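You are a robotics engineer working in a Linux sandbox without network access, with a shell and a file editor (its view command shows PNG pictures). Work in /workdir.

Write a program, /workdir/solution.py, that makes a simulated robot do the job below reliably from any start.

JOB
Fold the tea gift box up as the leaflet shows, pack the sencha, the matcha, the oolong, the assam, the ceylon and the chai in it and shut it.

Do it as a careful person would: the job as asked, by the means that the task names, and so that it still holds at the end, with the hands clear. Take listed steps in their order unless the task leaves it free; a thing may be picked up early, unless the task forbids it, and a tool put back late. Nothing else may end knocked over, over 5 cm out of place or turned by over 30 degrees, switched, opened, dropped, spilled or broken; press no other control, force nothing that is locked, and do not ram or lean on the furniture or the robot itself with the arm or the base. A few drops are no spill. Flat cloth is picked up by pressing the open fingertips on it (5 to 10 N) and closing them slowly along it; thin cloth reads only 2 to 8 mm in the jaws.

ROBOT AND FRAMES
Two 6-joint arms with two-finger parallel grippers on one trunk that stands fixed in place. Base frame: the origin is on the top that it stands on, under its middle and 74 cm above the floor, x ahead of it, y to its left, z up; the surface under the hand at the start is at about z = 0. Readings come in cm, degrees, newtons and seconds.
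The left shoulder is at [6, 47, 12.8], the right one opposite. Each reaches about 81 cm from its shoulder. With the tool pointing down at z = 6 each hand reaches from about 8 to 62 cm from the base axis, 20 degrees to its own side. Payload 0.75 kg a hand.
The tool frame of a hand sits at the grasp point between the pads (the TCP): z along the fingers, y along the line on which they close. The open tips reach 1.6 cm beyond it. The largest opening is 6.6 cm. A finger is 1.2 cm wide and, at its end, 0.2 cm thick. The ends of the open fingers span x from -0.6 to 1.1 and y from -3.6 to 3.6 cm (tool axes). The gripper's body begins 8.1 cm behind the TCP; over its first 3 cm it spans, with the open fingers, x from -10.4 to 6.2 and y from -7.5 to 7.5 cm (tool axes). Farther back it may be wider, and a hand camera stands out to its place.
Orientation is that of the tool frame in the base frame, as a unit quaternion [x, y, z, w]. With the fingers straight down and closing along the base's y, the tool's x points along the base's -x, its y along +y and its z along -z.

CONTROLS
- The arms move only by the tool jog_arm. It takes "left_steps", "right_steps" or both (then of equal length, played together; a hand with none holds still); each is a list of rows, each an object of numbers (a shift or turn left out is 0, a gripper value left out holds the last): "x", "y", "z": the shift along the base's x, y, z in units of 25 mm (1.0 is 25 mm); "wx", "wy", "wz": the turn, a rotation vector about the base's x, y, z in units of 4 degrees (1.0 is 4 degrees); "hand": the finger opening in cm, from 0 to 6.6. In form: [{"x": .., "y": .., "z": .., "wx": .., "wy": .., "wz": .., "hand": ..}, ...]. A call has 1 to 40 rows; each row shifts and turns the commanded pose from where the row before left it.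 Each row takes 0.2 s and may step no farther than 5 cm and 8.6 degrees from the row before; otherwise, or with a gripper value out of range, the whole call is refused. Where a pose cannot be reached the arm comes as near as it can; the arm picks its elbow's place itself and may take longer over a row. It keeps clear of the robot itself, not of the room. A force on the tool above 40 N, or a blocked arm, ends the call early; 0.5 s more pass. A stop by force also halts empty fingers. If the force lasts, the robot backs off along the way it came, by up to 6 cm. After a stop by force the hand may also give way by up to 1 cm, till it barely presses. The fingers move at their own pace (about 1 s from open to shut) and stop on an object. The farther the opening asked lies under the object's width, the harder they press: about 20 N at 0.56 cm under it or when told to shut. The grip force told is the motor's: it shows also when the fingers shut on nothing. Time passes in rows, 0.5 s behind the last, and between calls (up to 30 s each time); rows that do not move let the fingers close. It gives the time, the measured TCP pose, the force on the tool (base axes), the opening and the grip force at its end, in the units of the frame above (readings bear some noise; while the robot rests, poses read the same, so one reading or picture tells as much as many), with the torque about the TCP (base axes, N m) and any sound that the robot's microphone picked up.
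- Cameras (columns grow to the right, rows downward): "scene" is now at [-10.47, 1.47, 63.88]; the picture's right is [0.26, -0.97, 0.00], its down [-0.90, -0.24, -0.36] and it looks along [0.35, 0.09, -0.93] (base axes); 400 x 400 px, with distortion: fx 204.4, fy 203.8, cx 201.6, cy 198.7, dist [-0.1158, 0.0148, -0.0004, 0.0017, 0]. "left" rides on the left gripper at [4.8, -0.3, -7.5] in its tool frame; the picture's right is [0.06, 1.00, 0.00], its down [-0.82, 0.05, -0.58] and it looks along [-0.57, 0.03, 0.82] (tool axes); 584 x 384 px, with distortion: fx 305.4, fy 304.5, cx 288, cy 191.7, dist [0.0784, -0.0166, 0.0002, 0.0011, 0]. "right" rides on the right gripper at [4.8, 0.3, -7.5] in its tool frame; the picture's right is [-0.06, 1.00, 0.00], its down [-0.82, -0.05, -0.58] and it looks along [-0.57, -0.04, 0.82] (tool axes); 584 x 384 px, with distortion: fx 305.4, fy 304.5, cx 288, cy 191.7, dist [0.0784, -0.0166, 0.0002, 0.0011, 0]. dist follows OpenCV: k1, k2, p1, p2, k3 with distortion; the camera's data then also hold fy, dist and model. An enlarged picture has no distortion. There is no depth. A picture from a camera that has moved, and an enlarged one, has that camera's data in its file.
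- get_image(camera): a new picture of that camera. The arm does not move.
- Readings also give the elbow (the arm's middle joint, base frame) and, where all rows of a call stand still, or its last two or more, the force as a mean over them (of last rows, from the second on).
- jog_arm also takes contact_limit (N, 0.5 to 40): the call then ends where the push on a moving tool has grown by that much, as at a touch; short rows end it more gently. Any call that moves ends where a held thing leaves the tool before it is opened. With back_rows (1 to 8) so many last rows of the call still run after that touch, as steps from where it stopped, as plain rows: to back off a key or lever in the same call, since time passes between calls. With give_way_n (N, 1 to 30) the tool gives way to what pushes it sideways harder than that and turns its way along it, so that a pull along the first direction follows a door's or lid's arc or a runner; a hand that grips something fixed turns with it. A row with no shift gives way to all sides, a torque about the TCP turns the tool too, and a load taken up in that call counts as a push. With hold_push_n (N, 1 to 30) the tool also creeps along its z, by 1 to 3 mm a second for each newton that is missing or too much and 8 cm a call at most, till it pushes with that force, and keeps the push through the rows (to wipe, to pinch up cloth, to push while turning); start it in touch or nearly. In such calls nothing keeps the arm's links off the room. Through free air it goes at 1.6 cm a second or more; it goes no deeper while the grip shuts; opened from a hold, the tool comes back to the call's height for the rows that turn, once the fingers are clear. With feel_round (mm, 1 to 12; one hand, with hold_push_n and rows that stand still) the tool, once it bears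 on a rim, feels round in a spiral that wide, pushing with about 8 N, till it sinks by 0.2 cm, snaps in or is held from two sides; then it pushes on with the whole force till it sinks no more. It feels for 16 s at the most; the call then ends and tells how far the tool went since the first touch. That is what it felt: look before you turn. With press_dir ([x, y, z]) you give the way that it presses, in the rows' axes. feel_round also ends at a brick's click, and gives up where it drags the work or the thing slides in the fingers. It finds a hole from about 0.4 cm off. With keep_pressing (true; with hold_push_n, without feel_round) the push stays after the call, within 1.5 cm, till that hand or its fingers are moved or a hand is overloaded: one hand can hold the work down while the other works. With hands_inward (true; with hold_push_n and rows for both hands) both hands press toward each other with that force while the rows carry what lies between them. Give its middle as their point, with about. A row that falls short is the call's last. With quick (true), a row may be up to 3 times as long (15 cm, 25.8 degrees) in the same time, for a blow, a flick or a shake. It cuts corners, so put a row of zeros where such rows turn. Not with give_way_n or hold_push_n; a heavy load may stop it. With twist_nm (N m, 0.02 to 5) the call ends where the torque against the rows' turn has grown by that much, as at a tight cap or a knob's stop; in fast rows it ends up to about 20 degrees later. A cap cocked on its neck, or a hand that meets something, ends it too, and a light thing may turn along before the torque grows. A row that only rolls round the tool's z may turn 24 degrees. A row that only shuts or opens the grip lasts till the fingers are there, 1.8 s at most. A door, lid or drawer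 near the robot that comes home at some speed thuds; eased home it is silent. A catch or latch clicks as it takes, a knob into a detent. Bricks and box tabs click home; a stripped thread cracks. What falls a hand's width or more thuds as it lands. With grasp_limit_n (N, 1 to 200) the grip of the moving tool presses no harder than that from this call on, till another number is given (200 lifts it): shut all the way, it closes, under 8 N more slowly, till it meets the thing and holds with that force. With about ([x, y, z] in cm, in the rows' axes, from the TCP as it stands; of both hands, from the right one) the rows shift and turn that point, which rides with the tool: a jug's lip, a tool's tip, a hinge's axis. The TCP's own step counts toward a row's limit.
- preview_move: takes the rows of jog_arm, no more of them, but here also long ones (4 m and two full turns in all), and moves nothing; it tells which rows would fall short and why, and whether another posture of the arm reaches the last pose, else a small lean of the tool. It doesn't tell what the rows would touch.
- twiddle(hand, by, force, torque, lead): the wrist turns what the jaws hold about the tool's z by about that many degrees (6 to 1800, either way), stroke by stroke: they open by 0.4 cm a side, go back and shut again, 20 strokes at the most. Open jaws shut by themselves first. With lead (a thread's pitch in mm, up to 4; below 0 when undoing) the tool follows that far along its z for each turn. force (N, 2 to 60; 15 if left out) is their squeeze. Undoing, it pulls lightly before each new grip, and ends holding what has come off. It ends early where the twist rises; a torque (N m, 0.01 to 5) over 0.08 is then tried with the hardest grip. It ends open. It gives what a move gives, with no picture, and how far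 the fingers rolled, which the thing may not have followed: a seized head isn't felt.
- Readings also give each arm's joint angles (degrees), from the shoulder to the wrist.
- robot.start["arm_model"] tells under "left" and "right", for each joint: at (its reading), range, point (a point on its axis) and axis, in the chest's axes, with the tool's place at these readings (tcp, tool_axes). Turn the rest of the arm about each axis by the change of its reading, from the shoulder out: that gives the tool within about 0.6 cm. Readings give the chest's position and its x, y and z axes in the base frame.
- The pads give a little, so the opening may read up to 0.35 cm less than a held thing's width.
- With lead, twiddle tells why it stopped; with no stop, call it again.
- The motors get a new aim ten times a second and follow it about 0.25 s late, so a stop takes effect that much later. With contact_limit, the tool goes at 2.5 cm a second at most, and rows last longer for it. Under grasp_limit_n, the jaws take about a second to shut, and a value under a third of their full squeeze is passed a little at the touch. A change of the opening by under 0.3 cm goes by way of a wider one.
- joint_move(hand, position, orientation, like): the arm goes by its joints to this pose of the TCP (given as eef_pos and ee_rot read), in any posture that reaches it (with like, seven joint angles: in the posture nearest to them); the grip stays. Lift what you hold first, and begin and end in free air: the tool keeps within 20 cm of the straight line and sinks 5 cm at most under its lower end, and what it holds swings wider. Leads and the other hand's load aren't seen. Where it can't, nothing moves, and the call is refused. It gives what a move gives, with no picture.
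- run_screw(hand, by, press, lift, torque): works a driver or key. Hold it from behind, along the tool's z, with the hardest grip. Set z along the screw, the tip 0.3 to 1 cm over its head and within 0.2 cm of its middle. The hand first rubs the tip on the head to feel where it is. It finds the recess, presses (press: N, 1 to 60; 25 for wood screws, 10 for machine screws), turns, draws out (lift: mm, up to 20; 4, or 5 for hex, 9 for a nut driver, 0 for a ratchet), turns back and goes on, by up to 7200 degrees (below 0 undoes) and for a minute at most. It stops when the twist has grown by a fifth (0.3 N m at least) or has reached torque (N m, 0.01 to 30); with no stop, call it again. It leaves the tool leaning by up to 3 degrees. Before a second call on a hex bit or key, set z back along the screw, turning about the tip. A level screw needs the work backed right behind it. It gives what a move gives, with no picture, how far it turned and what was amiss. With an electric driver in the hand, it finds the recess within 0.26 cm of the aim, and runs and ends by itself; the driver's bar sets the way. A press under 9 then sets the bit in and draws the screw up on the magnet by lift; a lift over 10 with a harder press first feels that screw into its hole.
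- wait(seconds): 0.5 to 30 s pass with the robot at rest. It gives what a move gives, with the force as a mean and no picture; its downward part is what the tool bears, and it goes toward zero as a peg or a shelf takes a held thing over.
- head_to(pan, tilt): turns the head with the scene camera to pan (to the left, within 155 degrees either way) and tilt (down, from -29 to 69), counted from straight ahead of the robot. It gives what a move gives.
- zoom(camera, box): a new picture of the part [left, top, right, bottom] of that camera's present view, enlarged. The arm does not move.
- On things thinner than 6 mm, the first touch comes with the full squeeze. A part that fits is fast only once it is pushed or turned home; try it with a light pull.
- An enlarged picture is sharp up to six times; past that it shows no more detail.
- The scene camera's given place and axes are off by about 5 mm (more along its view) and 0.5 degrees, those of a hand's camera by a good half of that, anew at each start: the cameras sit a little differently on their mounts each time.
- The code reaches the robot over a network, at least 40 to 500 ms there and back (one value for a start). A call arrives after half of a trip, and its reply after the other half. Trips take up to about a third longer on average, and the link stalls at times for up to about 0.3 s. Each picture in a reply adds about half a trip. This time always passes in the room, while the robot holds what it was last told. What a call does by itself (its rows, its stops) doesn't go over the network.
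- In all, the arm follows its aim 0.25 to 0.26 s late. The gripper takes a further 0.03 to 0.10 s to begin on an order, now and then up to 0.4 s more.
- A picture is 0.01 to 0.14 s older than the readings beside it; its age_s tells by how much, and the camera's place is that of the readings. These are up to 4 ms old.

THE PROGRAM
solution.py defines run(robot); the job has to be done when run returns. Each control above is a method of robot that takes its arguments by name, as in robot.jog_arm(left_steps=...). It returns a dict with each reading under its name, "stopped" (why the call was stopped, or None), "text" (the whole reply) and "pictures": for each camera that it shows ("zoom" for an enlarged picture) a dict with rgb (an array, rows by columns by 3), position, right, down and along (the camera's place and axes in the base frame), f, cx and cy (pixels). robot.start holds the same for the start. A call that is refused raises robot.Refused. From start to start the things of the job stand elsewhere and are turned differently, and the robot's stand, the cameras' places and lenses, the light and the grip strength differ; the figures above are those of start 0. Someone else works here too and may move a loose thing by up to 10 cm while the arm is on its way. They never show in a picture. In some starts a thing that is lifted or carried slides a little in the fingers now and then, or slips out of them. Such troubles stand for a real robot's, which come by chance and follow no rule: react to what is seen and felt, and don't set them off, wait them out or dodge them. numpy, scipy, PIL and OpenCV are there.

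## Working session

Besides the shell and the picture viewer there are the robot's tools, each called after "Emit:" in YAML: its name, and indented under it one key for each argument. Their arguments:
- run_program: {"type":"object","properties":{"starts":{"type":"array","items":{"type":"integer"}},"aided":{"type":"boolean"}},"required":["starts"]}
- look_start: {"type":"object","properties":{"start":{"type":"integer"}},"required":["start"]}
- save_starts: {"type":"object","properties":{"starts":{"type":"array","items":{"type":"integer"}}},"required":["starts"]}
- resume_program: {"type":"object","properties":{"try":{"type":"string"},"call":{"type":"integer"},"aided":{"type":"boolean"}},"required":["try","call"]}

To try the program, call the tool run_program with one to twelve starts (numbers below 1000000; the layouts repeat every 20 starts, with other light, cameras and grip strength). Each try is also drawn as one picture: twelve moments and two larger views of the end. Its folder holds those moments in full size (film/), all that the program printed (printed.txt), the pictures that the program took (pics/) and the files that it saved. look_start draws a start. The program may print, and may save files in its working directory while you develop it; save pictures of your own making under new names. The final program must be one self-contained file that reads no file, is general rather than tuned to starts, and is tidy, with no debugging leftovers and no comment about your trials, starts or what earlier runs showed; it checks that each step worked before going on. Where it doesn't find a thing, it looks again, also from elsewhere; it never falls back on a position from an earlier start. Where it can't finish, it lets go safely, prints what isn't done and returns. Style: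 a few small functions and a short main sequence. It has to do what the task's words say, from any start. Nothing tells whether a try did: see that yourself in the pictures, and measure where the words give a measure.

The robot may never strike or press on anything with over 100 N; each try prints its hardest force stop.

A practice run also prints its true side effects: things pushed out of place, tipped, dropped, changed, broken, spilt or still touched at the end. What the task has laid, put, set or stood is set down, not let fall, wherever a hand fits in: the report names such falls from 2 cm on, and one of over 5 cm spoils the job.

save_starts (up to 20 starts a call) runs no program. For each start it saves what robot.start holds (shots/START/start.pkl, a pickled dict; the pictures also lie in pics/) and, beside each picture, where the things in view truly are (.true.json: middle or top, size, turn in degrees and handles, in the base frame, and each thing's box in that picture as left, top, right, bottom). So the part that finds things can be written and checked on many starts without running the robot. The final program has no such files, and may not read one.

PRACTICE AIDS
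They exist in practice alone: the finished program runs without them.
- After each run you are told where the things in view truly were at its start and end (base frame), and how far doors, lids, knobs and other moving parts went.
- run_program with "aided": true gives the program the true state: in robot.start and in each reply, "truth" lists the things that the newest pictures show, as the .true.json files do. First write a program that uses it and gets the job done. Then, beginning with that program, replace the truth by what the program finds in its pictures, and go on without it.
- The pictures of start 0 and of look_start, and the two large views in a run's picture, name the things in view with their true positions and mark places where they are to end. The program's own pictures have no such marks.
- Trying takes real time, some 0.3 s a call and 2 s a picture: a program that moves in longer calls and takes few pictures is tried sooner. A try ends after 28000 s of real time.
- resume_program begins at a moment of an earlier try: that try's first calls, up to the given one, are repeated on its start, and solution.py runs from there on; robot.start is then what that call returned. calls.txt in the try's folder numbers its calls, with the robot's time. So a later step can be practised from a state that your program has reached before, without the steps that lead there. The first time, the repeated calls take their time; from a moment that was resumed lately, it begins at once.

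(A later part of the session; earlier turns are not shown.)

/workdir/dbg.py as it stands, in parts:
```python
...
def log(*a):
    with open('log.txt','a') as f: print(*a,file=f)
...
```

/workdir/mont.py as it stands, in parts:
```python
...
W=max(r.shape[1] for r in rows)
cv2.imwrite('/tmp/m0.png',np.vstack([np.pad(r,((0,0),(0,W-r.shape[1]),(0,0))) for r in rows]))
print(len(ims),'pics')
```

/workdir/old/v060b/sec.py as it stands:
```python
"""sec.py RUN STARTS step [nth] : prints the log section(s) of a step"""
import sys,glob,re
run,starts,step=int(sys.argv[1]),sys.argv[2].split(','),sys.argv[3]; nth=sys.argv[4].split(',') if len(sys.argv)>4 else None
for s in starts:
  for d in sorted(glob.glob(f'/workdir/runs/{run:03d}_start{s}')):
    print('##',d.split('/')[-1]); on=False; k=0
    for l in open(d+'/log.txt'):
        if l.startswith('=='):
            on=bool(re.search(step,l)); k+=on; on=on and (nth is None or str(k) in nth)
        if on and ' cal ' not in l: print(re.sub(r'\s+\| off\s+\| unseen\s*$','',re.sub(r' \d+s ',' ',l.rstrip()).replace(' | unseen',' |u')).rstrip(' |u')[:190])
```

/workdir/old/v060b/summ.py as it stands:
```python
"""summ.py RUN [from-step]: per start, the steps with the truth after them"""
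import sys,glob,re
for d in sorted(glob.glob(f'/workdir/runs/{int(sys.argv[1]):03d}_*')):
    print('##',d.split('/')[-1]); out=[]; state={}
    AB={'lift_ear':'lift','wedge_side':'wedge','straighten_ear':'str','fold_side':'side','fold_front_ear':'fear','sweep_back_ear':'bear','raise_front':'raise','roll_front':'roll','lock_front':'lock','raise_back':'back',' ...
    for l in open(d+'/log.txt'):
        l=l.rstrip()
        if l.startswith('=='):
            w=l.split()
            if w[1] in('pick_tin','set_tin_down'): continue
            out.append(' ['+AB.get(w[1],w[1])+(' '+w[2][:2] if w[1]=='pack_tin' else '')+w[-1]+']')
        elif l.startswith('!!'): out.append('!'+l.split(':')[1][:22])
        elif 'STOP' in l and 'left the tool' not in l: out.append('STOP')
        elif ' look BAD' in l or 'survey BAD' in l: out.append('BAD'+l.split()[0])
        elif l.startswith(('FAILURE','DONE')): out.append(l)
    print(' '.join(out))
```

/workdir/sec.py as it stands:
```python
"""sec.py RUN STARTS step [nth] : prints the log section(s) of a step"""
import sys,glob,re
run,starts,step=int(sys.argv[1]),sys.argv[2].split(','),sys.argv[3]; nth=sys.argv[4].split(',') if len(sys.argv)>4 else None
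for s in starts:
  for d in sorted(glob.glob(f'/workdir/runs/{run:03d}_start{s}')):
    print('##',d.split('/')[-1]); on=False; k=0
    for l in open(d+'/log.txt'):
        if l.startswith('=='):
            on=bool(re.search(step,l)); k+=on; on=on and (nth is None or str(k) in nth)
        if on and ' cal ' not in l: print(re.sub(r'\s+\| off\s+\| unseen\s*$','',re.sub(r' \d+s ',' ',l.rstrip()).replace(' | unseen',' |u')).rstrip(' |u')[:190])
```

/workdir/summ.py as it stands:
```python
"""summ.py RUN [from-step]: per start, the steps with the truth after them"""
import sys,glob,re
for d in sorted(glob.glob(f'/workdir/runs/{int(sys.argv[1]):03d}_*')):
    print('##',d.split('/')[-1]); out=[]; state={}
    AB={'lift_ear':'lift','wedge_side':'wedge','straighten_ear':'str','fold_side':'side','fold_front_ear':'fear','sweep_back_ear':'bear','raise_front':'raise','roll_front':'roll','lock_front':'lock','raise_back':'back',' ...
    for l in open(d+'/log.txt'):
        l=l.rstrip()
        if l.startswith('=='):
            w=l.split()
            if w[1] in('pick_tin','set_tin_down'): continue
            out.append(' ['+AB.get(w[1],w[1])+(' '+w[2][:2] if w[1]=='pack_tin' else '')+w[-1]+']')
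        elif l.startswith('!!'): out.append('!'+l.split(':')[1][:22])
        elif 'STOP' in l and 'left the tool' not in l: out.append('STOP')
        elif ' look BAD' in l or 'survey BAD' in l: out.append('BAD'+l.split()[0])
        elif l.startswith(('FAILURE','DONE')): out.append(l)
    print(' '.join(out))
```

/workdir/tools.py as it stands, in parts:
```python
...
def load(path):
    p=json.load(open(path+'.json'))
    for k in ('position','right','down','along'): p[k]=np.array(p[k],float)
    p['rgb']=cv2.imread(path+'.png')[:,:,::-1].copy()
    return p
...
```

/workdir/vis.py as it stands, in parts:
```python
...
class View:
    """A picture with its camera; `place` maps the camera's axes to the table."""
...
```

```bash
cd /workdir; python3 summ.py 61 | sed 's/\[wedge#11\]  \[lift#11\]  \[str#23\]//; s/  */ /g'; python3 sec.py 61 12 'fold_flap|shut_lid' 1,2 | cut -c1-170
```

```text
## 061_start1
 [wedge#11] [lift#11] [lift#17] [str#30] [side#34] [seesaw#42] [side#54] [fear#65] [fear#74] [raise#83] [roll#98] [lock#105] [bear#116] [bear#122] [back#129] [flap#141] [wing#151] [wing#161] BAD#169 BAD#171 [tin se#172] BAD#185 BAD#186 ! the tin isn't in the ! the tin isn't in the ! a move was stopped FAILURE a move was stopped
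## 061_start10
 [wedge#11] [lift#11] [str#24] [side#28] [seesaw#36] [side#48] [fear#59] [fear#68] [fear#75] [raise#84] STOP ! a move was stopped [back_off#95] [raise#99] [roll#114] [lock#122] [bear#135] [bear#141] [back#147] [flap#159] [wing#169] BAD#178 [wing#178] BAD#189 BAD#191 [tin se#192] BAD#205 [tin ma#206] BAD#219 [tin oo#220] BAD#231 [tin as#232] BAD#245 [tin ce#246] BAD#257 [tin ch#258] BAD#271 [shut#272] BAD#290 [shut#290] BAD#308 [shut#308] BAD#326 FAILURE the lid panel won't fold
## 061_start12
 [wedge#11] [lift#11] [str#25] [side#29] [seesaw#38] [side#50] [fear#61] [fear#70] [raise#79] [roll#93] [lock#101] [bear#114] [bear#120] [bear#126] [back#132] [flap#144] [wing#154] [wing#162] [tin se#175] [tin ma#189] [tin oo#203] [tin as#215] [tin ce#229] [tin ch#241] [shut#255] BAD#273 [shut#273] BAD#291 [shut#291] FAILURE the lid panel won't fold
## 061_start14
 [wedge#11] [lift#11] [str#25] [side#29] [seesaw#37] [side#49] [fear#60] [fear#69] [raise#79] [roll#93] [lock#101] [bear#114] [bear#120] [back#127] [flap#139] [wing#149] [wing#158] [tin se#171] [tin ma#185] ! a move was stopped ! a move was stopped ! a move was stopped ! a move was stopped FAILURE a move was stopped
## 061_start16
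 [wedge#11] [lift#11] [str#25] [side#29] [seesaw#37] [side#49] [fear#60] [fear#69] [raise#78] STOP ! a move was stopped [back_off#89] [roll#93] [lock#100] [bear#113] [bear#119] [back#124] [flap#136] [wing#147] [wing#155] [tin se#169] [tin ma#183] [tin oo#197] [tin as#209] [tin ce#223] [tin ch#237] [shut#251] BAD#269 [shut#269] [shut#286] FAILURE the lid panel won't fold
## 061_start18
 [wedge#11] [lift#11] [str#25] [side#29] [seesaw#37] [side#49] [fear#60] [fear#69] [raise#79] STOP ! a move was stopped [back_off#90] [roll#94] [lock#101] [bear#114] [bear#120] [back#127] [flap#139] [wing#149] [wing#157] [tin se#169] [tin ma#183] [tin oo#197] [tin as#209] [tin ce#223] [tin ch#237] [shut#251] BAD#269 [shut#269] [shut#287] BAD#303 FAILURE the lid panel won't fold
## 061_start3
 [wedge#11] [lift#11] [str#25] [side#29] [seesaw#37] [side#49] [fear#60] [fear#69] [raise#79] [roll#92] [lock#100] [bear#113] [bear#119] [back#125] [flap#137] [wing#147] [wing#157] [tin se#171] [tin ma#185] [tin oo#199] [tin as#213] [tin ce#227] [tin ch#241] [shut#255] BAD#273 [shut#273] [shut#291] FAILURE the lid panel won't fold
## 061_start4
 [wedge#11] [lift#11] [str#25] [side#29] [seesaw#37] [side#49] [fear#60] [fear#69] [raise#78] [roll#93] [lock#101] [bear#114] [bear#120] [bear#126] [bear#132] [back#139] [flap#151] [wing#163] [wing#173] BAD#184 [tin se#187] ! a move was stopped ! a move was stopped ! a move was stopped ! a move was stopped ! a move was stopped ! the sencha can't be p FAILURE the sencha can't be packed
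## 061_start5
 [wedge#11] [lift#11] [str#25] [side#29] [seesaw#37] [side#49] [fear#61] [fear#70] [raise#79] STOP ! a move was stopped [back_off#90] [roll#94] [lock#102] [bear#115] [bear#121] [back#127] [flap#139] [wing#149] [wing#159] [tin se#173] [tin ma#187] [tin oo#201] [tin as#215] [tin ce#229] [tin ch#243] [shut#257] BAD#275 [shut#275] BAD#292 [shut#292] BAD#308 FAILURE the lid panel won't fold
## 061_start6
 [wedge#11] [lift#11] [str#25] [side#29] [seesaw#37] [side#49] [fear#60] ! a move was stopped [back_off#64] [fear#68] STOP ! a move was stopped [back_off#69] [fear#73] ! a move was stopped [back_off#77] FAILURE the right front ear panel won't fold
## 061_start7
 [wedge#11] [lift#11] [str#24] [side#28] [seesaw#37] [side#49] [fear#60] ! a move was stopped [back_off#64] [fear#68] STOP ! a move was stopped [back_off#69] [fear#73] ! a move was stopped [back_off#77] FAILURE the right front ear panel won't fold
## 061_start8
 [wedge#11] [lift#11] [str#24] [side#28] [seesaw#36] [side#48] [fear#59] [fear#68] [raise#77] STOP ! a move was stopped [back_off#87] [roll#91] [lock#98] [bear#111] [bear#117] [back#123] [flap#135] [wing#145] [wing#153] [tin se#166] [tin ma#180] [tin oo#194] [tin as#208] [tin ce#222] [tin ch#236] [shut#250] BAD#268 [shut#268] BAD#285 [shut#285] BAD#301 FAILURE the lid panel won't fold
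## 061_start12
== fold_flap left #144
#145  r 1.0,-2.5,0.5 e 0.0,0.1,0.2 F 1,4,19
#146  l 21.4,3.9,11.0 e 0.1,-0.1,-0.7 F 12,-5,-1 w3.5
#147  l 21.4,3.9,11.1 e 0.1,-0.1,-0.6 F 11,-5,0 w0.2
#148  l 23.3,4.2,1.9 e 0.3,0.2,-0.2 F 8,-5,0 w0.2 | flap=98 back=2
#149  r 13.1,-6.3,0.7 e 0.5,-0.1,0.4 F -1,-4,20 | yaw=-6 back=9
#150  l 20.9,4.3,3.1 e 0.7,0.3,0.6 F -3,4,2 w3.2 | x=13.4 y=10.4 yaw=-5 flap=110 RBE=93
#151 held l 20.9,4.3,3.1 e 0.7,0.3,0.6 F -3,4,2 w3.2
#152  l 22.0,4.2,7.0 e 0.1,0.2,-0.1 F -3,2,-2 w3.2 | flap=62
#153  l 7.7,24.6,12.6 e -0.2,-0.0,0.6 F 5,-2,1 w3.2 | r 14.1,-32.9,12.4 e 0.2,0.2,0.4 F 3,4,-1 | x=13.0 y=10.0 back=14
#154 look (222, 293)  | off x=0.2 |u flap=64
== shut_lid right #255
#256  l -5.9,4.3,6.0 e 0.1,0.8,-0.3 F -1,4,2 | r 17.2,-10.8,1.6 e -0.6,-0.8,0.5 F 1,0,2
#257  l -5.9,4.0,6.0 e 0.1,0.5,-0.3 F -0,1,0
#258  l -6.0,3.9,6.1 e 0.0,0.4,-0.3 F -0,2,0
#259  l -6.1,3.4,4.9 e -0.1,-0.1,-0.2 F -0,3,9
#260  r -0.0,-6.3,9.8 e 0.2,-0.3,0.4 F 0,-7,1 | x=13.1 y=10.0 yaw=-4 lid=56
#261  l -5.5,2.3,12.4 e 0.2,-0.2,0.2 F 1,-1,-3 | r -0.6,-6.1,9.6 e -0.2,-0.1,0.4 F 0,-5,0 | x=12.7 yaw=-6 RBE=90
#262  r 0.0,-5.8,10.1 e 0.4,0.2,0.9 F -0,-3,1 | yaw=-7 lid=52
#263  r 0.1,-5.8,10.2 e 0.4,0.2,1.0 F 0,-2,2
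#264 before flap l -5.5,2.2,12.5 e 0.2,-0.3,0.3 F -1,-1,-3 | r 0.1,-5.8,10.2 e 0.4,0.2,1.0 F 0,-2,2
#265  l -4.3,2.2,9.3 e -0.2,-0.3,0.2 F -2,-1,4 | x=13.4 yaw=-8 flap=81 lid=64
#266 flap pushed l -4.3,2.2,9.3 e -0.2,-0.3,0.2 F -2,-1,4 | r 0.0,-5.8,10.1 e 0.4,0.2,0.9 F -0,0,2
#267  l -5.3,2.4,5.4 e -0.3,-0.1,0.0 F -1,-0,2 | r -1.8,-6.5,6.1 e -0.4,-0.5,-0.6 F 1,1,4 | x=14.0 y=9.5 yaw=-12 flap=57
#268  r -1.8,-6.5,5.6 e -0.2,-0.5,-0.3 F 1,-0,6 | flap=43
#269  l -7.8,2.8,8.4 e -0.1,-0.1,0.0 F 0,-1,-4 | flap=40 lid=85
#270  r -2.0,-6.3,5.0 e -0.3,-0.3,0.1 F 1,-1,17 | y=9.7 flap=4 lid=88
#271  r -2.0,-6.3,8.2 e -0.3,-0.3,-0.7 F 0,2,-4 | flap=23 lid=75
#272  l 8.8,24.9,12.2 e 0.1,-0.4,0.2 F -3,0,-2 | r 13.8,-32.7,12.3 e -0.3,-0.3,0.3 F 4,5,-1 | LBE=89 lid=49
#273 look BAD (83, 123)  | off x=-0.9 y=0.2 flap=66 lid=38 |u back=92
```

```bash
cd /workdir; python3 sec.py 61 6,7 'fold_front_ear' 1,2 | cut -c1-210;  python3 sec.py 61 5,16,10,3 'raise_front' 1 | grep -v '^#[0-9]*  [rl] .* w0.2' | cut -c1-150 | awk 'NR>0' | grep -v 'l -1[47]\.' 
```

```text
## 061_start6
== fold_front_ear right #60
#61  l 14.1,4.1,0.4 e 0.1,0.1,0.1 F -1,1,26
#62 look (335, 384)  | off  |u RS=77 RFE=-47
#63  r -7.5,-8.4,7.2 e 0.5,-0.1,-0.3 F 2,-11,-2 w3.2
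  TEXT ["right hand out of reach, approached as far as the arm can: row 8 (row 8: the arm would meet the robot's body; short by 0.4 cm and 3.0 degrees)"]
#64  r -6.2,-9.7,6.4 e 0.0,0.0,0.0 F -2,14,0 w3.6
!! fold_front_ear right: a move was stopped
== fold_front_ear right #68
  STOP stopped in row 16 (left hand): the force on the tool passed its limit at 50 N (the readings are from after the stop); the commanded pose is now the me
#69  l 13.8,4.1,0.6 e 0.0,0.0,0.0 F 0,-0,1 | x=15.4 y=15.2
!! fold_front_ear right: a move was stopped
## 061_start7
== fold_front_ear right #60
#61  l 14.1,4.2,0.5 e 0.1,0.2,0.2 F -1,2,26 | y=15.0
#62 look (328, 379)  | off  |u RS=82 RFE=-46
#63  r -7.6,-8.4,7.3 e 0.4,-0.1,-0.2 F 2,-11,-1 w3.2
  TEXT ["right hand out of reach, approached as far as the arm can: row 9 (row 9: the arm would meet the robot's body; short by 0.5 cm and 2.0 degrees)"]
#64  r -6.3,-10.0,6.7 e 0.0,0.0,0.0 F 1,1,-1 w3.6
!! fold_front_ear right: a move was stopped
== fold_front_ear right #68
  STOP stopped in row 15 (left hand): the force on the tool passed its limit at 50 N (the readings are from after the stop); the commanded pose is now the me
#69  l 13.8,4.4,0.6 e 0.0,0.0,0.0 F 1,-0,1 | x=14.1 y=16.2
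!! fold_front_ear right: a move was stopped
## 061_start5
== raise_front left #79
#80  r 0.0,-8.7,2.4 e 0.0,-0.2,-0.1 F -2,0,2 w3.6 | l 5.0,20.3,12.1 e 0.2,0.1,0.1 F -3,-1,-1 w2.6 | y=15.6
#85  r 0.3,-9.5,6.5 e 0.3,-0.1,-0.4 F -0,1,-3 w2.6
#86  r 9.1,-4.1,0.5 e 0.6,-0.1,0.2 F -0,1,16 | back=2
#87  r 9.1,-4.1,0.5 e 0.6,-0.1,0.2 F 0,3,19
#88  l -5.8,4.1,6.7 e -0.5,-0.1,0.0 F -3,4,1 w3.2 | inner=4 rim=5 LFE=88 front=80
#89  l -6.4,4.4,4.8 e 0.4,0.2,0.0 F 8,-8,-0 w0.5 | LFE=90 inner=1 rim=2 front=90
  STOP stopped in row 15 (left hand): the force on the tool passed its limit at 51 N (the readings are from after the stop); the commanded pose is now
#90  l -7.5,4.0,4.6 e 0.0,0.0,0.0 F -1,2,1 w0.5 | x=13.6 y=15.7 yaw=-13 inner=4 rim=18 back=-0
!! raise_front left: a move was stopped
## 061_start16
== raise_front left #78
#79  r 0.3,-8.7,2.5 e 0.3,0.0,0.1 F 0,-1,2 w3.6 | l 3.3,19.9,12.1 e 0.0,-0.0,0.1 F -3,-0,-2 w2.6 | y=15.9 back=-0
#84  r 0.5,-9.7,6.5 e 0.5,0.1,-0.3 F 0,0,-4 w2.6
#85  r 9.0,-4.1,0.3 e 0.5,-0.1,0.0 F -1,0,15 | back=2
#86  r 9.0,-4.1,0.3 e 0.5,-0.1,0.0 F 0,4,17
#87  l -5.4,3.9,6.9 e -0.1,-0.3,0.2 F -3,4,1 w3.2 | inner=4 back=-0 rim=6 LFE=88 front=84
#88  l -6.3,4.1,4.9 e 0.5,-0.1,0.2 F 9,-8,0 w0.5 | inner=1 rim=2 front=90
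  STOP stopped in row 17 (left hand): the force on the tool passed its limit at 40 N (the readings are from after the stop); the commanded pose is now
#89  l -7.5,3.8,4.3 e 0.0,0.0,0.0 F -2,-0,-0 w0.7 | x=14.6 y=16.2 rim=11
!! raise_front left: a move was stopped
## 061_start10
== raise_front left #84
#85  r 0.0,-8.7,2.5 e 0.0,-0.1,0.0 F 0,2,2 w3.6 | l 5.2,20.6,12.1 e -0.0,-0.1,0.1 F -3,0,-2 w2.6 | y=15.1
#90  r 0.3,-9.5,6.7 e 0.3,-0.0,-0.2 F 0,2,-4 w2.6 | back=0
#91  r 8.8,-4.2,0.3 e 0.3,-0.2,0.0 F -0,1,14
#92  r 8.8,-4.2,0.3 e 0.3,-0.2,0.0 F 2,7,19
#93  l -5.6,3.9,6.8 e -0.2,-0.3,0.1 F -4,5,1 w3.2 | inner=4 rim=6 LFE=88 front=82
#94  l -6.2,4.2,4.8 e 0.6,0.0,0.1 F 9,-7,-0 w0.5 | LFE=90 inner=1 rim=2 front=90 LS=79
  STOP stopped in row 15 (left hand): the force on the tool passed its limit at 44 N (the readings are from after the stop); the commanded pose is now
#95  l -7.1,3.8,4.8 e 0.0,0.0,0.0 F -1,0,-0 w0.6 | x=13.8 yaw=-13 inner=5 rim=15
!! raise_front left: a move was stopped
## 061_start3
== raise_front left #79
#80  r 0.1,-8.6,2.5 e 0.1,-0.1,0.1 F -0,2,3 w3.6 | l 4.3,20.3,12.1 e -0.1,-0.0,0.1 F -4,0,-2 w2.6 | x=15.2 y=14.4 yaw=-16 back=-1
#85  r 0.5,-9.4,6.4 e 0.5,-0.1,-0.5 F -0,1,-4 w2.6 | RS=80
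#86  r 9.2,-4.1,0.3 e 0.7,-0.1,0.0 F -0,-1,15 | lid=4
#87  r 9.2,-4.1,0.3 e 0.7,-0.1,0.0 F 1,4,21
#88  l -5.5,3.9,6.8 e -0.2,-0.3,0.0 F -4,4,1 w3.2 | x=16.0 y=15.0 yaw=-17 inner=4 rim=6 LFE=86 front=78
#90  l -8.9,4.3,11.2 e 0.3,0.1,0.0 F 1,-1,-4 w2.5 | rim=36 RS=76 LFE=79
#91  l 4.5,20.3,12.1 e 0.1,-0.1,0.1 F -3,-1,-2 w2.5
#92 look (159, 303)  | off y=0.1 |u front=37 rim=40
```

```bash
cd /workdir; python3 sec.py 61 4 'pack_tin|pick_tin|set_tin' 1,2,3,4 | cut -c1-210; python3 sec.py 61 14 'pack_tin|pick_tin|set_tin' 4,5,6,7 | cut -c1-210;  python3 sec.py 61 1 'fold_wing|pack_tin|pick_tin|set_tin' 2,3,4,5,6 | cut -c1-210; grep -h 'out of reach' runs/061_start{4,14,1}/log.txt | cut -c1-200 | head
```

```text
## 061_start4
== pack_tin sencha #187
== pick_tin left #187
#188  l -11.2,20.5,4.0 e 0.5,0.3,0.4 F -0,-1,2 w5.6
  TEXT ["left hand out of reach, approached as far as the arm can: row 2 (row 2: the arm would meet the robot's body; short by 1.0 cm and 0.0 degrees)"]
#190  l -11.2,20.4,3.0 e 0.0,0.0,0.0 F -1,-1,4 w5.6
!! pick_tin left: a move was stopped
#191  l -11.5,20.8,8.8 e -0.3,0.4,-0.2 F -0,0,-4 w4.4
#192  l 8.8,25.8,11.8 e -0.6,-0.1,-0.2 F -4,1,-2 w4.4 | r 15.7,-31.9,11.7 e 0.1,-0.2,-0.3 F 2,2,2
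#193 look (164, 285)  | off back=-2
#194 survey  se(-11.9,20.1) ma(-6.4,-21.4) oo(-1.2,20.8) as(0.3,-20.7) ce(7.2,20.8) ch(8.3,-18.1)
== pick_tin left #194
#195  l -11.5,20.3,3.2 e 0.1,0.4,-0.4 F 0,-0,3 w5.6
  TEXT ["left hand out of reach, approached as far as the arm can: row 1 (row 1: the arm would meet the robot's body; short by 0.5 cm and 0.0 degrees)"]
#197  l -11.5,20.1,2.9 e 0.0,0.0,0.0 F 1,0,4 w5.6
!! pick_tin left: a move was stopped
#198  l -11.6,20.7,8.7 e -0.1,0.5,-0.2 F -0,-1,-4 w4.4
#199  l 9.0,26.7,11.8 e -0.4,0.8,-0.2 F -5,-0,-2 w4.4 | r 15.7,-31.9,11.8 e 0.1,-0.2,-0.2 F -2,-1,-2
#200 look (165, 292)  | off back=-2
#201 survey  se(-11.9,20.1) ma(-6.4,-21.4) oo(-1.2,20.8) as(0.3,-20.7) ce(7.2,20.8) ch(8.3,-18.1)
== pick_tin left #201
#202  l -11.3,20.7,3.4 e 0.3,0.6,-0.2 F 0,-0,2 w5.6
  TEXT ["left hand out of reach, approached as far as the arm can: row 1 (row 1: the arm would meet the robot's body; short by 1.0 cm and 0.0 degrees)"]
#204  l -11.3,20.7,3.4 e 0.0,0.0,0.0 F 1,-0,3 w5.6
!! pick_tin left: a move was stopped
#205  l -11.4,21.0,9.4 e -0.1,0.2,0.0 F 0,-2,-4 w4.4
#206  l 8.9,26.1,11.7 e -0.5,0.2,-0.3 F -5,0,-2 w4.4 | r 15.9,-31.6,12.4 e 0.3,0.1,0.4 F -3,-3,-1
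#207 look (161, 283)  | off back=-2
#208 survey  se(-11.9,20.1) ma(-6.4,-21.4) oo(-1.2,20.8) as(0.3,-20.7) ce(7.2,20.8) ch(8.3,-18.1)
## 061_start14
== pack_tin matcha #185
== pick_tin right #185
#186  r -7.1,-19.5,4.1 e 0.1,0.4,0.5 F -1,1,2 w5.6
  TEXT ["right hand out of reach, approached as far as the arm can: row 2 (row 2: the arm would meet the robot's body; short by 0.8 cm and 0.0 degrees)"]
#188  r -7.1,-19.8,2.7 e 0.0,0.0,0.0 F -0,1,3 w5.6
!! pick_tin right: a move was stopped
#189  r -7.1,-20.1,7.9 e 0.1,-0.3,-0.7 F 1,1,-4 w4.4
#190  l 8.1,25.3,12.3 e -0.2,-0.3,0.3 F 2,-1,2 w4.4 | r 15.1,-32.1,11.6 e -0.1,-0.2,-0.4 F -2,-2,-2 w4.4
#191 look (178, 306)  | off x=0.1 back=-2
#192 survey  se(-2.5,4.6) ma(-7.2,-20.2) oo(-3.0,19.6) as(4.1,-23.8) ce(12.2,19.5) ch(12.3,-20.6)
== pick_tin right #192
#193  r -7.2,-20.3,3.1 e -0.0,-0.4,-0.6 F -0,-0,2 w5.6
  TEXT ["right hand out of reach, approached as far as the arm can: row 2 (row 2: the arm would meet the robot's body; short by 0.8 cm and 0.0 degrees)"]
#195  r -7.2,-20.2,2.1 e 0.0,0.0,0.0 F -0,1,3 w5.6
!! pick_tin right: a move was stopped
#196  r -7.1,-20.4,7.3 e 0.1,-0.3,-0.8 F 0,0,-4 w4.4
#197  l 8.2,25.4,12.1 e -0.1,-0.3,0.1 F -4,1,-1 w4.4 | r 15.1,-32.1,11.5 e -0.1,-0.2,-0.5 F -0,0,-3 w4.4
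#198 look (177, 306)  | off x=0.1 back=-2
#199 survey  se(-2.5,4.6) ma(-7.2,-20.2) oo(-3.0,19.5) as(4.2,-23.8) ce(12.2,19.5) ch(12.3,-20.6)
== pick_tin right #199
#200  r -7.2,-20.2,3.0 e -0.0,-0.3,-0.6 F 1,0,2 w5.6
  TEXT ["right hand out of reach, approached as far as the arm can: row 2 (row 2: the arm would meet the robot's body; short by 1.0 cm and 0.0 degrees)"]
#202  r -7.2,-20.0,2.4 e 0.0,0.0,0.0 F -0,1,3 w5.6
!! pick_tin right: a move was stopped
  TEXT ["right hand out of reach, approached as far as the arm can: row 1 (row 1: the arm would meet the robot's body; short by 0.6 cm and 1.0 degrees)"]
#203  r -7.2,-20.1,2.2 e 0.0,0.0,0.0 F 0,-2,0 w4.4
!! pack_tin matcha: a move was stopped
FAILURE a move was stopped
## 061_start1
== fold_wing left #161
#162  l 16.1,11.9,1.6 e -0.1,0.0,0.0 F 2,-0,3 w3.2
#163  l 16.3,9.3,1.6 e 0.1,-0.1,-0.1 F -5,3,2 w3.2
#164  r 14.9,-3.1,0.6 e -0.1,-0.1,0.3 F 3,6,18 | yaw=-3 LW=20 RW=95
#165  l 16.6,4.0,1.1 e 0.6,0.2,-0.2 F 5,0,9 w3.2 | x=12.2 LW=172
#166 held l 16.6,4.0,1.1 e 0.6,0.2,-0.2 F 5,0,9 w3.2
#167  l 17.4,6.0,5.6 e 0.1,0.1,-0.3 F 0,0,-4 w3.2 | LW=99
#168  l 10.6,25.6,12.5 e 0.3,0.1,0.5 F 5,-3,1 w3.2 | r 12.8,-32.6,12.5 e 0.2,-0.2,0.5 F 4,4,0 | x=12.0 y=8.8
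#169 look BAD (177, 299)  | off x=0.7 y=0.1 yaw=-1 LW=-5
#170  l 10.4,26.2,12.5 e 0.2,0.1,0.5 F -1,-1,-1 w3.2 | r 13.4,-32.1,12.5 e 0.3,-0.3,0.5 F 5,3,1
#171 look BAD (161, 273)  | off x=0.7 y=0.1 |u back=-2
#172 survey  se(-6.4,20.9) ma(-6.1,-20.8) oo(2.0,20.0) as(0.5,-22.4) ce(20.1,18.7) ch(10.5,-23.2)
== pack_tin sencha #172
== pick_tin left #172
#173  l -6.1,20.3,4.1 e 0.3,-0.2,0.5 F 0,-1,2 w5.6 | LBE=93 back=15
#175  l -6.2,20.8,1.0 e 0.1,0.0,0.3 F 0,-1,3 w5.6
#176  l -6.2,20.8,0.8 e 0.1,-0.0,0.1 F 0,2,11 w3.6
== set_tin_down left #176
#177  l -6.1,20.7,6.2 e 0.2,-0.1,0.2 F 0,-0,-5 w3.6
#178  l -2.2,4.6,5.7 e -0.0,0.1,-0.5 F -1,6,-1 w3.6 | x=13.4 y=5.7 yaw=9
#179  l -1.9,3.9,4.7 e 0.2,-0.6,1.0 F -2,6,29 w3.7 | LS=92
#180  l -1.9,3.8,4.6 e 0.2,-0.7,0.9 F -0,4,29 w3.6
#181  l -1.9,3.8,4.5 e 0.3,-0.7,0.9 F -0,-0,31 w3.6
#182  l -2.2,4.8,0.4 e -0.0,0.3,-0.5 F 0,-5,16 w2.5 | x=12.1 y=5.4 yaw=-3 back=17
#183  l -2.2,5.2,5.8 e -0.0,0.7,-1.2 F -0,1,-4 w4.4 | x=11.9 y=5.7 yaw=-1
#184  l 9.5,25.9,11.5 e -0.7,-0.2,-0.5 F -4,0,-2 w4.4 | r 13.3,-32.2,12.5 e 0.2,-0.4,0.5 F 1,2,-0 | RBE=92
#185 look BAD (22, 193)  | off x=0.4 y=2.9 yaw=-2 |u back=-6
#186 survey BAD sencha se(-2.7,9.3) ma(-6.8,-17.5) oo(2.7,23.0) as(-0.3,-19.3) ce(20.7,21.1) ch(9.7,-20.4)
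== pick_tin left #186
#187  l -3.0,9.9,2.6 e -0.4,0.6,-1.0 F 0,-1,2 w5.6
#189  l -3.0,9.7,0.4 e -0.3,0.5,-0.3 F -1,7,20 w5.5
#190  l -3.0,9.2,0.3 e -0.2,0.0,-0.3 F -1,0,11 w2.0 | y=6.2 yaw=0
!! pick_tin left: the tin isn't in the jaws
#191  l -2.8,9.4,6.1 e -0.1,0.3,-0.5 F 0,0,-3 w4.4 | x=12.2 y=5.7 yaw=1
#192  l 10.8,28.5,12.0 e -0.3,-0.3,0.0 F -4,2,-2 w4.4 | r 12.3,-29.4,12.5 e 0.2,-0.2,0.5 F -3,-3,-3
#193 look (136, 223)  | off x=0.1 |u back=16
#194 survey  se(-2.7,9.9) ma(-7.9,-17.2) oo(3.2,22.9) as(-1.5,-19.3) ce(21.1,20.2) ch(8.5,-20.8)
  TEXT ["left hand out of reach, approached as far as the arm can: row 2 (row 2: the arm would meet the robot's body; short by 1.0 cm and 0.0 degrees)"]
  TEXT ["left hand out of reach, approached as far as the arm can: row 1 (row 1: the arm would meet the robot's body; short by 0.5 cm and 0.0 degrees)"]
  TEXT ["left hand out of reach, approached as far as the arm can: row 1 (row 1: the arm would meet the robot's body; short by 1.0 cm and 0.0 degrees)"]
  TEXT ["left hand out of reach, approached as far as the arm can: row 1 (row 1: the arm would meet the robot's body; short by 0.5 cm and 0.0 degrees)"]
  TEXT ["left hand out of reach, approached as far as the arm can: row 1 (row 1: the arm would meet the robot's body; short by 0.4 cm and 0.0 degrees)"]
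  TEXT ["right hand out of reach, approached as far as the arm can: row 2 (row 2: the arm would meet the robot's body; short by 0.8 cm and 0.0 degrees)"]
  TEXT ["right hand out of reach, approached as far as the arm can: row 2 (row 2: the arm would meet the robot's body; short by 0.8 cm and 0.0 degrees)"]
  TEXT ["right hand out of reach, approached as far as the arm can: row 2 (row 2: the arm would meet the robot's body; short by 1.0 cm and 0.0 degrees)"]
  TEXT ["right hand out of reach, approached as far as the arm can: row 1 (row 1: the arm would meet the robot's body; short by 0.6 cm and 1.0 degrees)"]
  TEXT ["left hand out of reach, approached as far as the arm can: row 1 (row 1: the arm can't take that pose from this posture; short by 0.0 cm and 3.0 degrees)"]
```

```bash
cd /workdir
cat > vw.py <<'E'
"""helpers for saved views"""
import sys,pickle,glob,numpy as np,cv2,re
sys.path.insert(0,'/workdir')
def views(pat):
    out=[]
    for d in sorted(glob.glob(f'/workdir/runs/{pat}')):
        try: V=pickle.load(open(d+'/views.pkl','rb'))
        except FileNotFoundError: continue
        steps=[(int(l.split('#')[-1]),' '.join(l.split()[1:-1])) for l in open(d+'/log.txt') if l.startswith('==')]
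        for v in V:
            v['run']=d.split('/')[-1]; v['step']=([s for n,s in steps if n<v['n']] or ['ready'])[-1]; out.append(v)
    return out
def mkview(S,v):
    P=v['place']; return S.View(dict(rgb=v['rgb'],position=P[:3,3],right=P[:3,0],down=P[:3,1],along=P[:3,2],f=v['lens'][0,0],fy=v['lens'][1,1],cx=v['lens'][0,2],cy=v['lens'][1,2],dist=v['dist']))
def sheet(ims,cols,H,name='/tmp/m0.png',labels=None):
    ims=[cv2.resize(i,(H,H) if abs(i.shape[0]-i.shape[1])<60 else (int(H*i.shape[1]/i.shape[0]),H),interpolation=cv2.INTER_AREA).copy() for i in ims]
    for i,l in zip(ims,labels or []): cv2.putText(i,l,(3,12),0,.42,(255,255,0),1)
    rows=[np.hstack(ims[i:i+cols]) for i in range(0,len(ims),cols)]; W=max(r.shape[1] for r in rows)
    cv2.imwrite(name,np.vstack([np.pad(r,((0,0),(0,W-r.shape[1]),(0,0))) for r in rows])[:,:,::-1])
def bright(rgb): return (255*np.clip(rgb/np.percentile(rgb,99),0,1)**.8).astype(np.uint8)
E
python3 - <<'E'
from vw import *
V=[v for v in views('061_start3') if 'asked' in v]
print([(v['n'],v['step'][:10],v['rgb'].shape[0],round(v['lens'][0,0])) for v in V])
sel=[V[i] for i in (0,1,2,4,6,7,8,9,11,12,13,14)]
sheet([bright(v['rgb']) for v in sel],4,400,labels=[f"{v['n']} {v['step']}" for v in sel])
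E
```

```text
[(18, 'lift_ear l', 400, 601), (25, 'lift_ear l', 400, 595), (29, 'straighten', 400, 594), (30, 'fold_side ', 400, 594), (37, 'fold_side ', 400, 594), (41, 'seesaw rig', 400, 595), (46, 'seesaw rig', 400, 595), (49, 'seesaw rig', 400, 600), (51, 'fold_side ', 400, 602), (60, 'fold_side ', 400, 602), (62, 'fold_front', 400, 602), (69, 'fold_front', 400, 600), (72, 'fold_front', 400, 595), (79, 'fold_front', 400, 596), (92, 'raise_fron', 400, 715), (96, 'roll_front', 400, 689), (103, 'lock_front', 400, 761), (113, 'lock_front', 400, 761), (119, 'sweep_back', 400, 769), (125, 'sweep_back', 400, 769), (137, 'raise_back', 400, 672), (147, 'fold_flap ', 400, 729), (157, 'fold_wing ', 400, 714), (168, 'fold_wing ', 400, 715), (170, 'fold_wing ', 400, 706), (184, 'set_tin_do', 400, 706), (198, 'set_tin_do', 400, 706), (212, 'set_tin_do', 400, 706), (226, 'set_tin_do', 400, 708), (240, 'set_tin_do', 400, 714), (254, 'set_tin_do', 400, 714), (273, 'shut_lid r', 400, 1047), (291, 'shut_lid r', 400, 1028), (309, 'shut_lid r', 400, 1028)]
```

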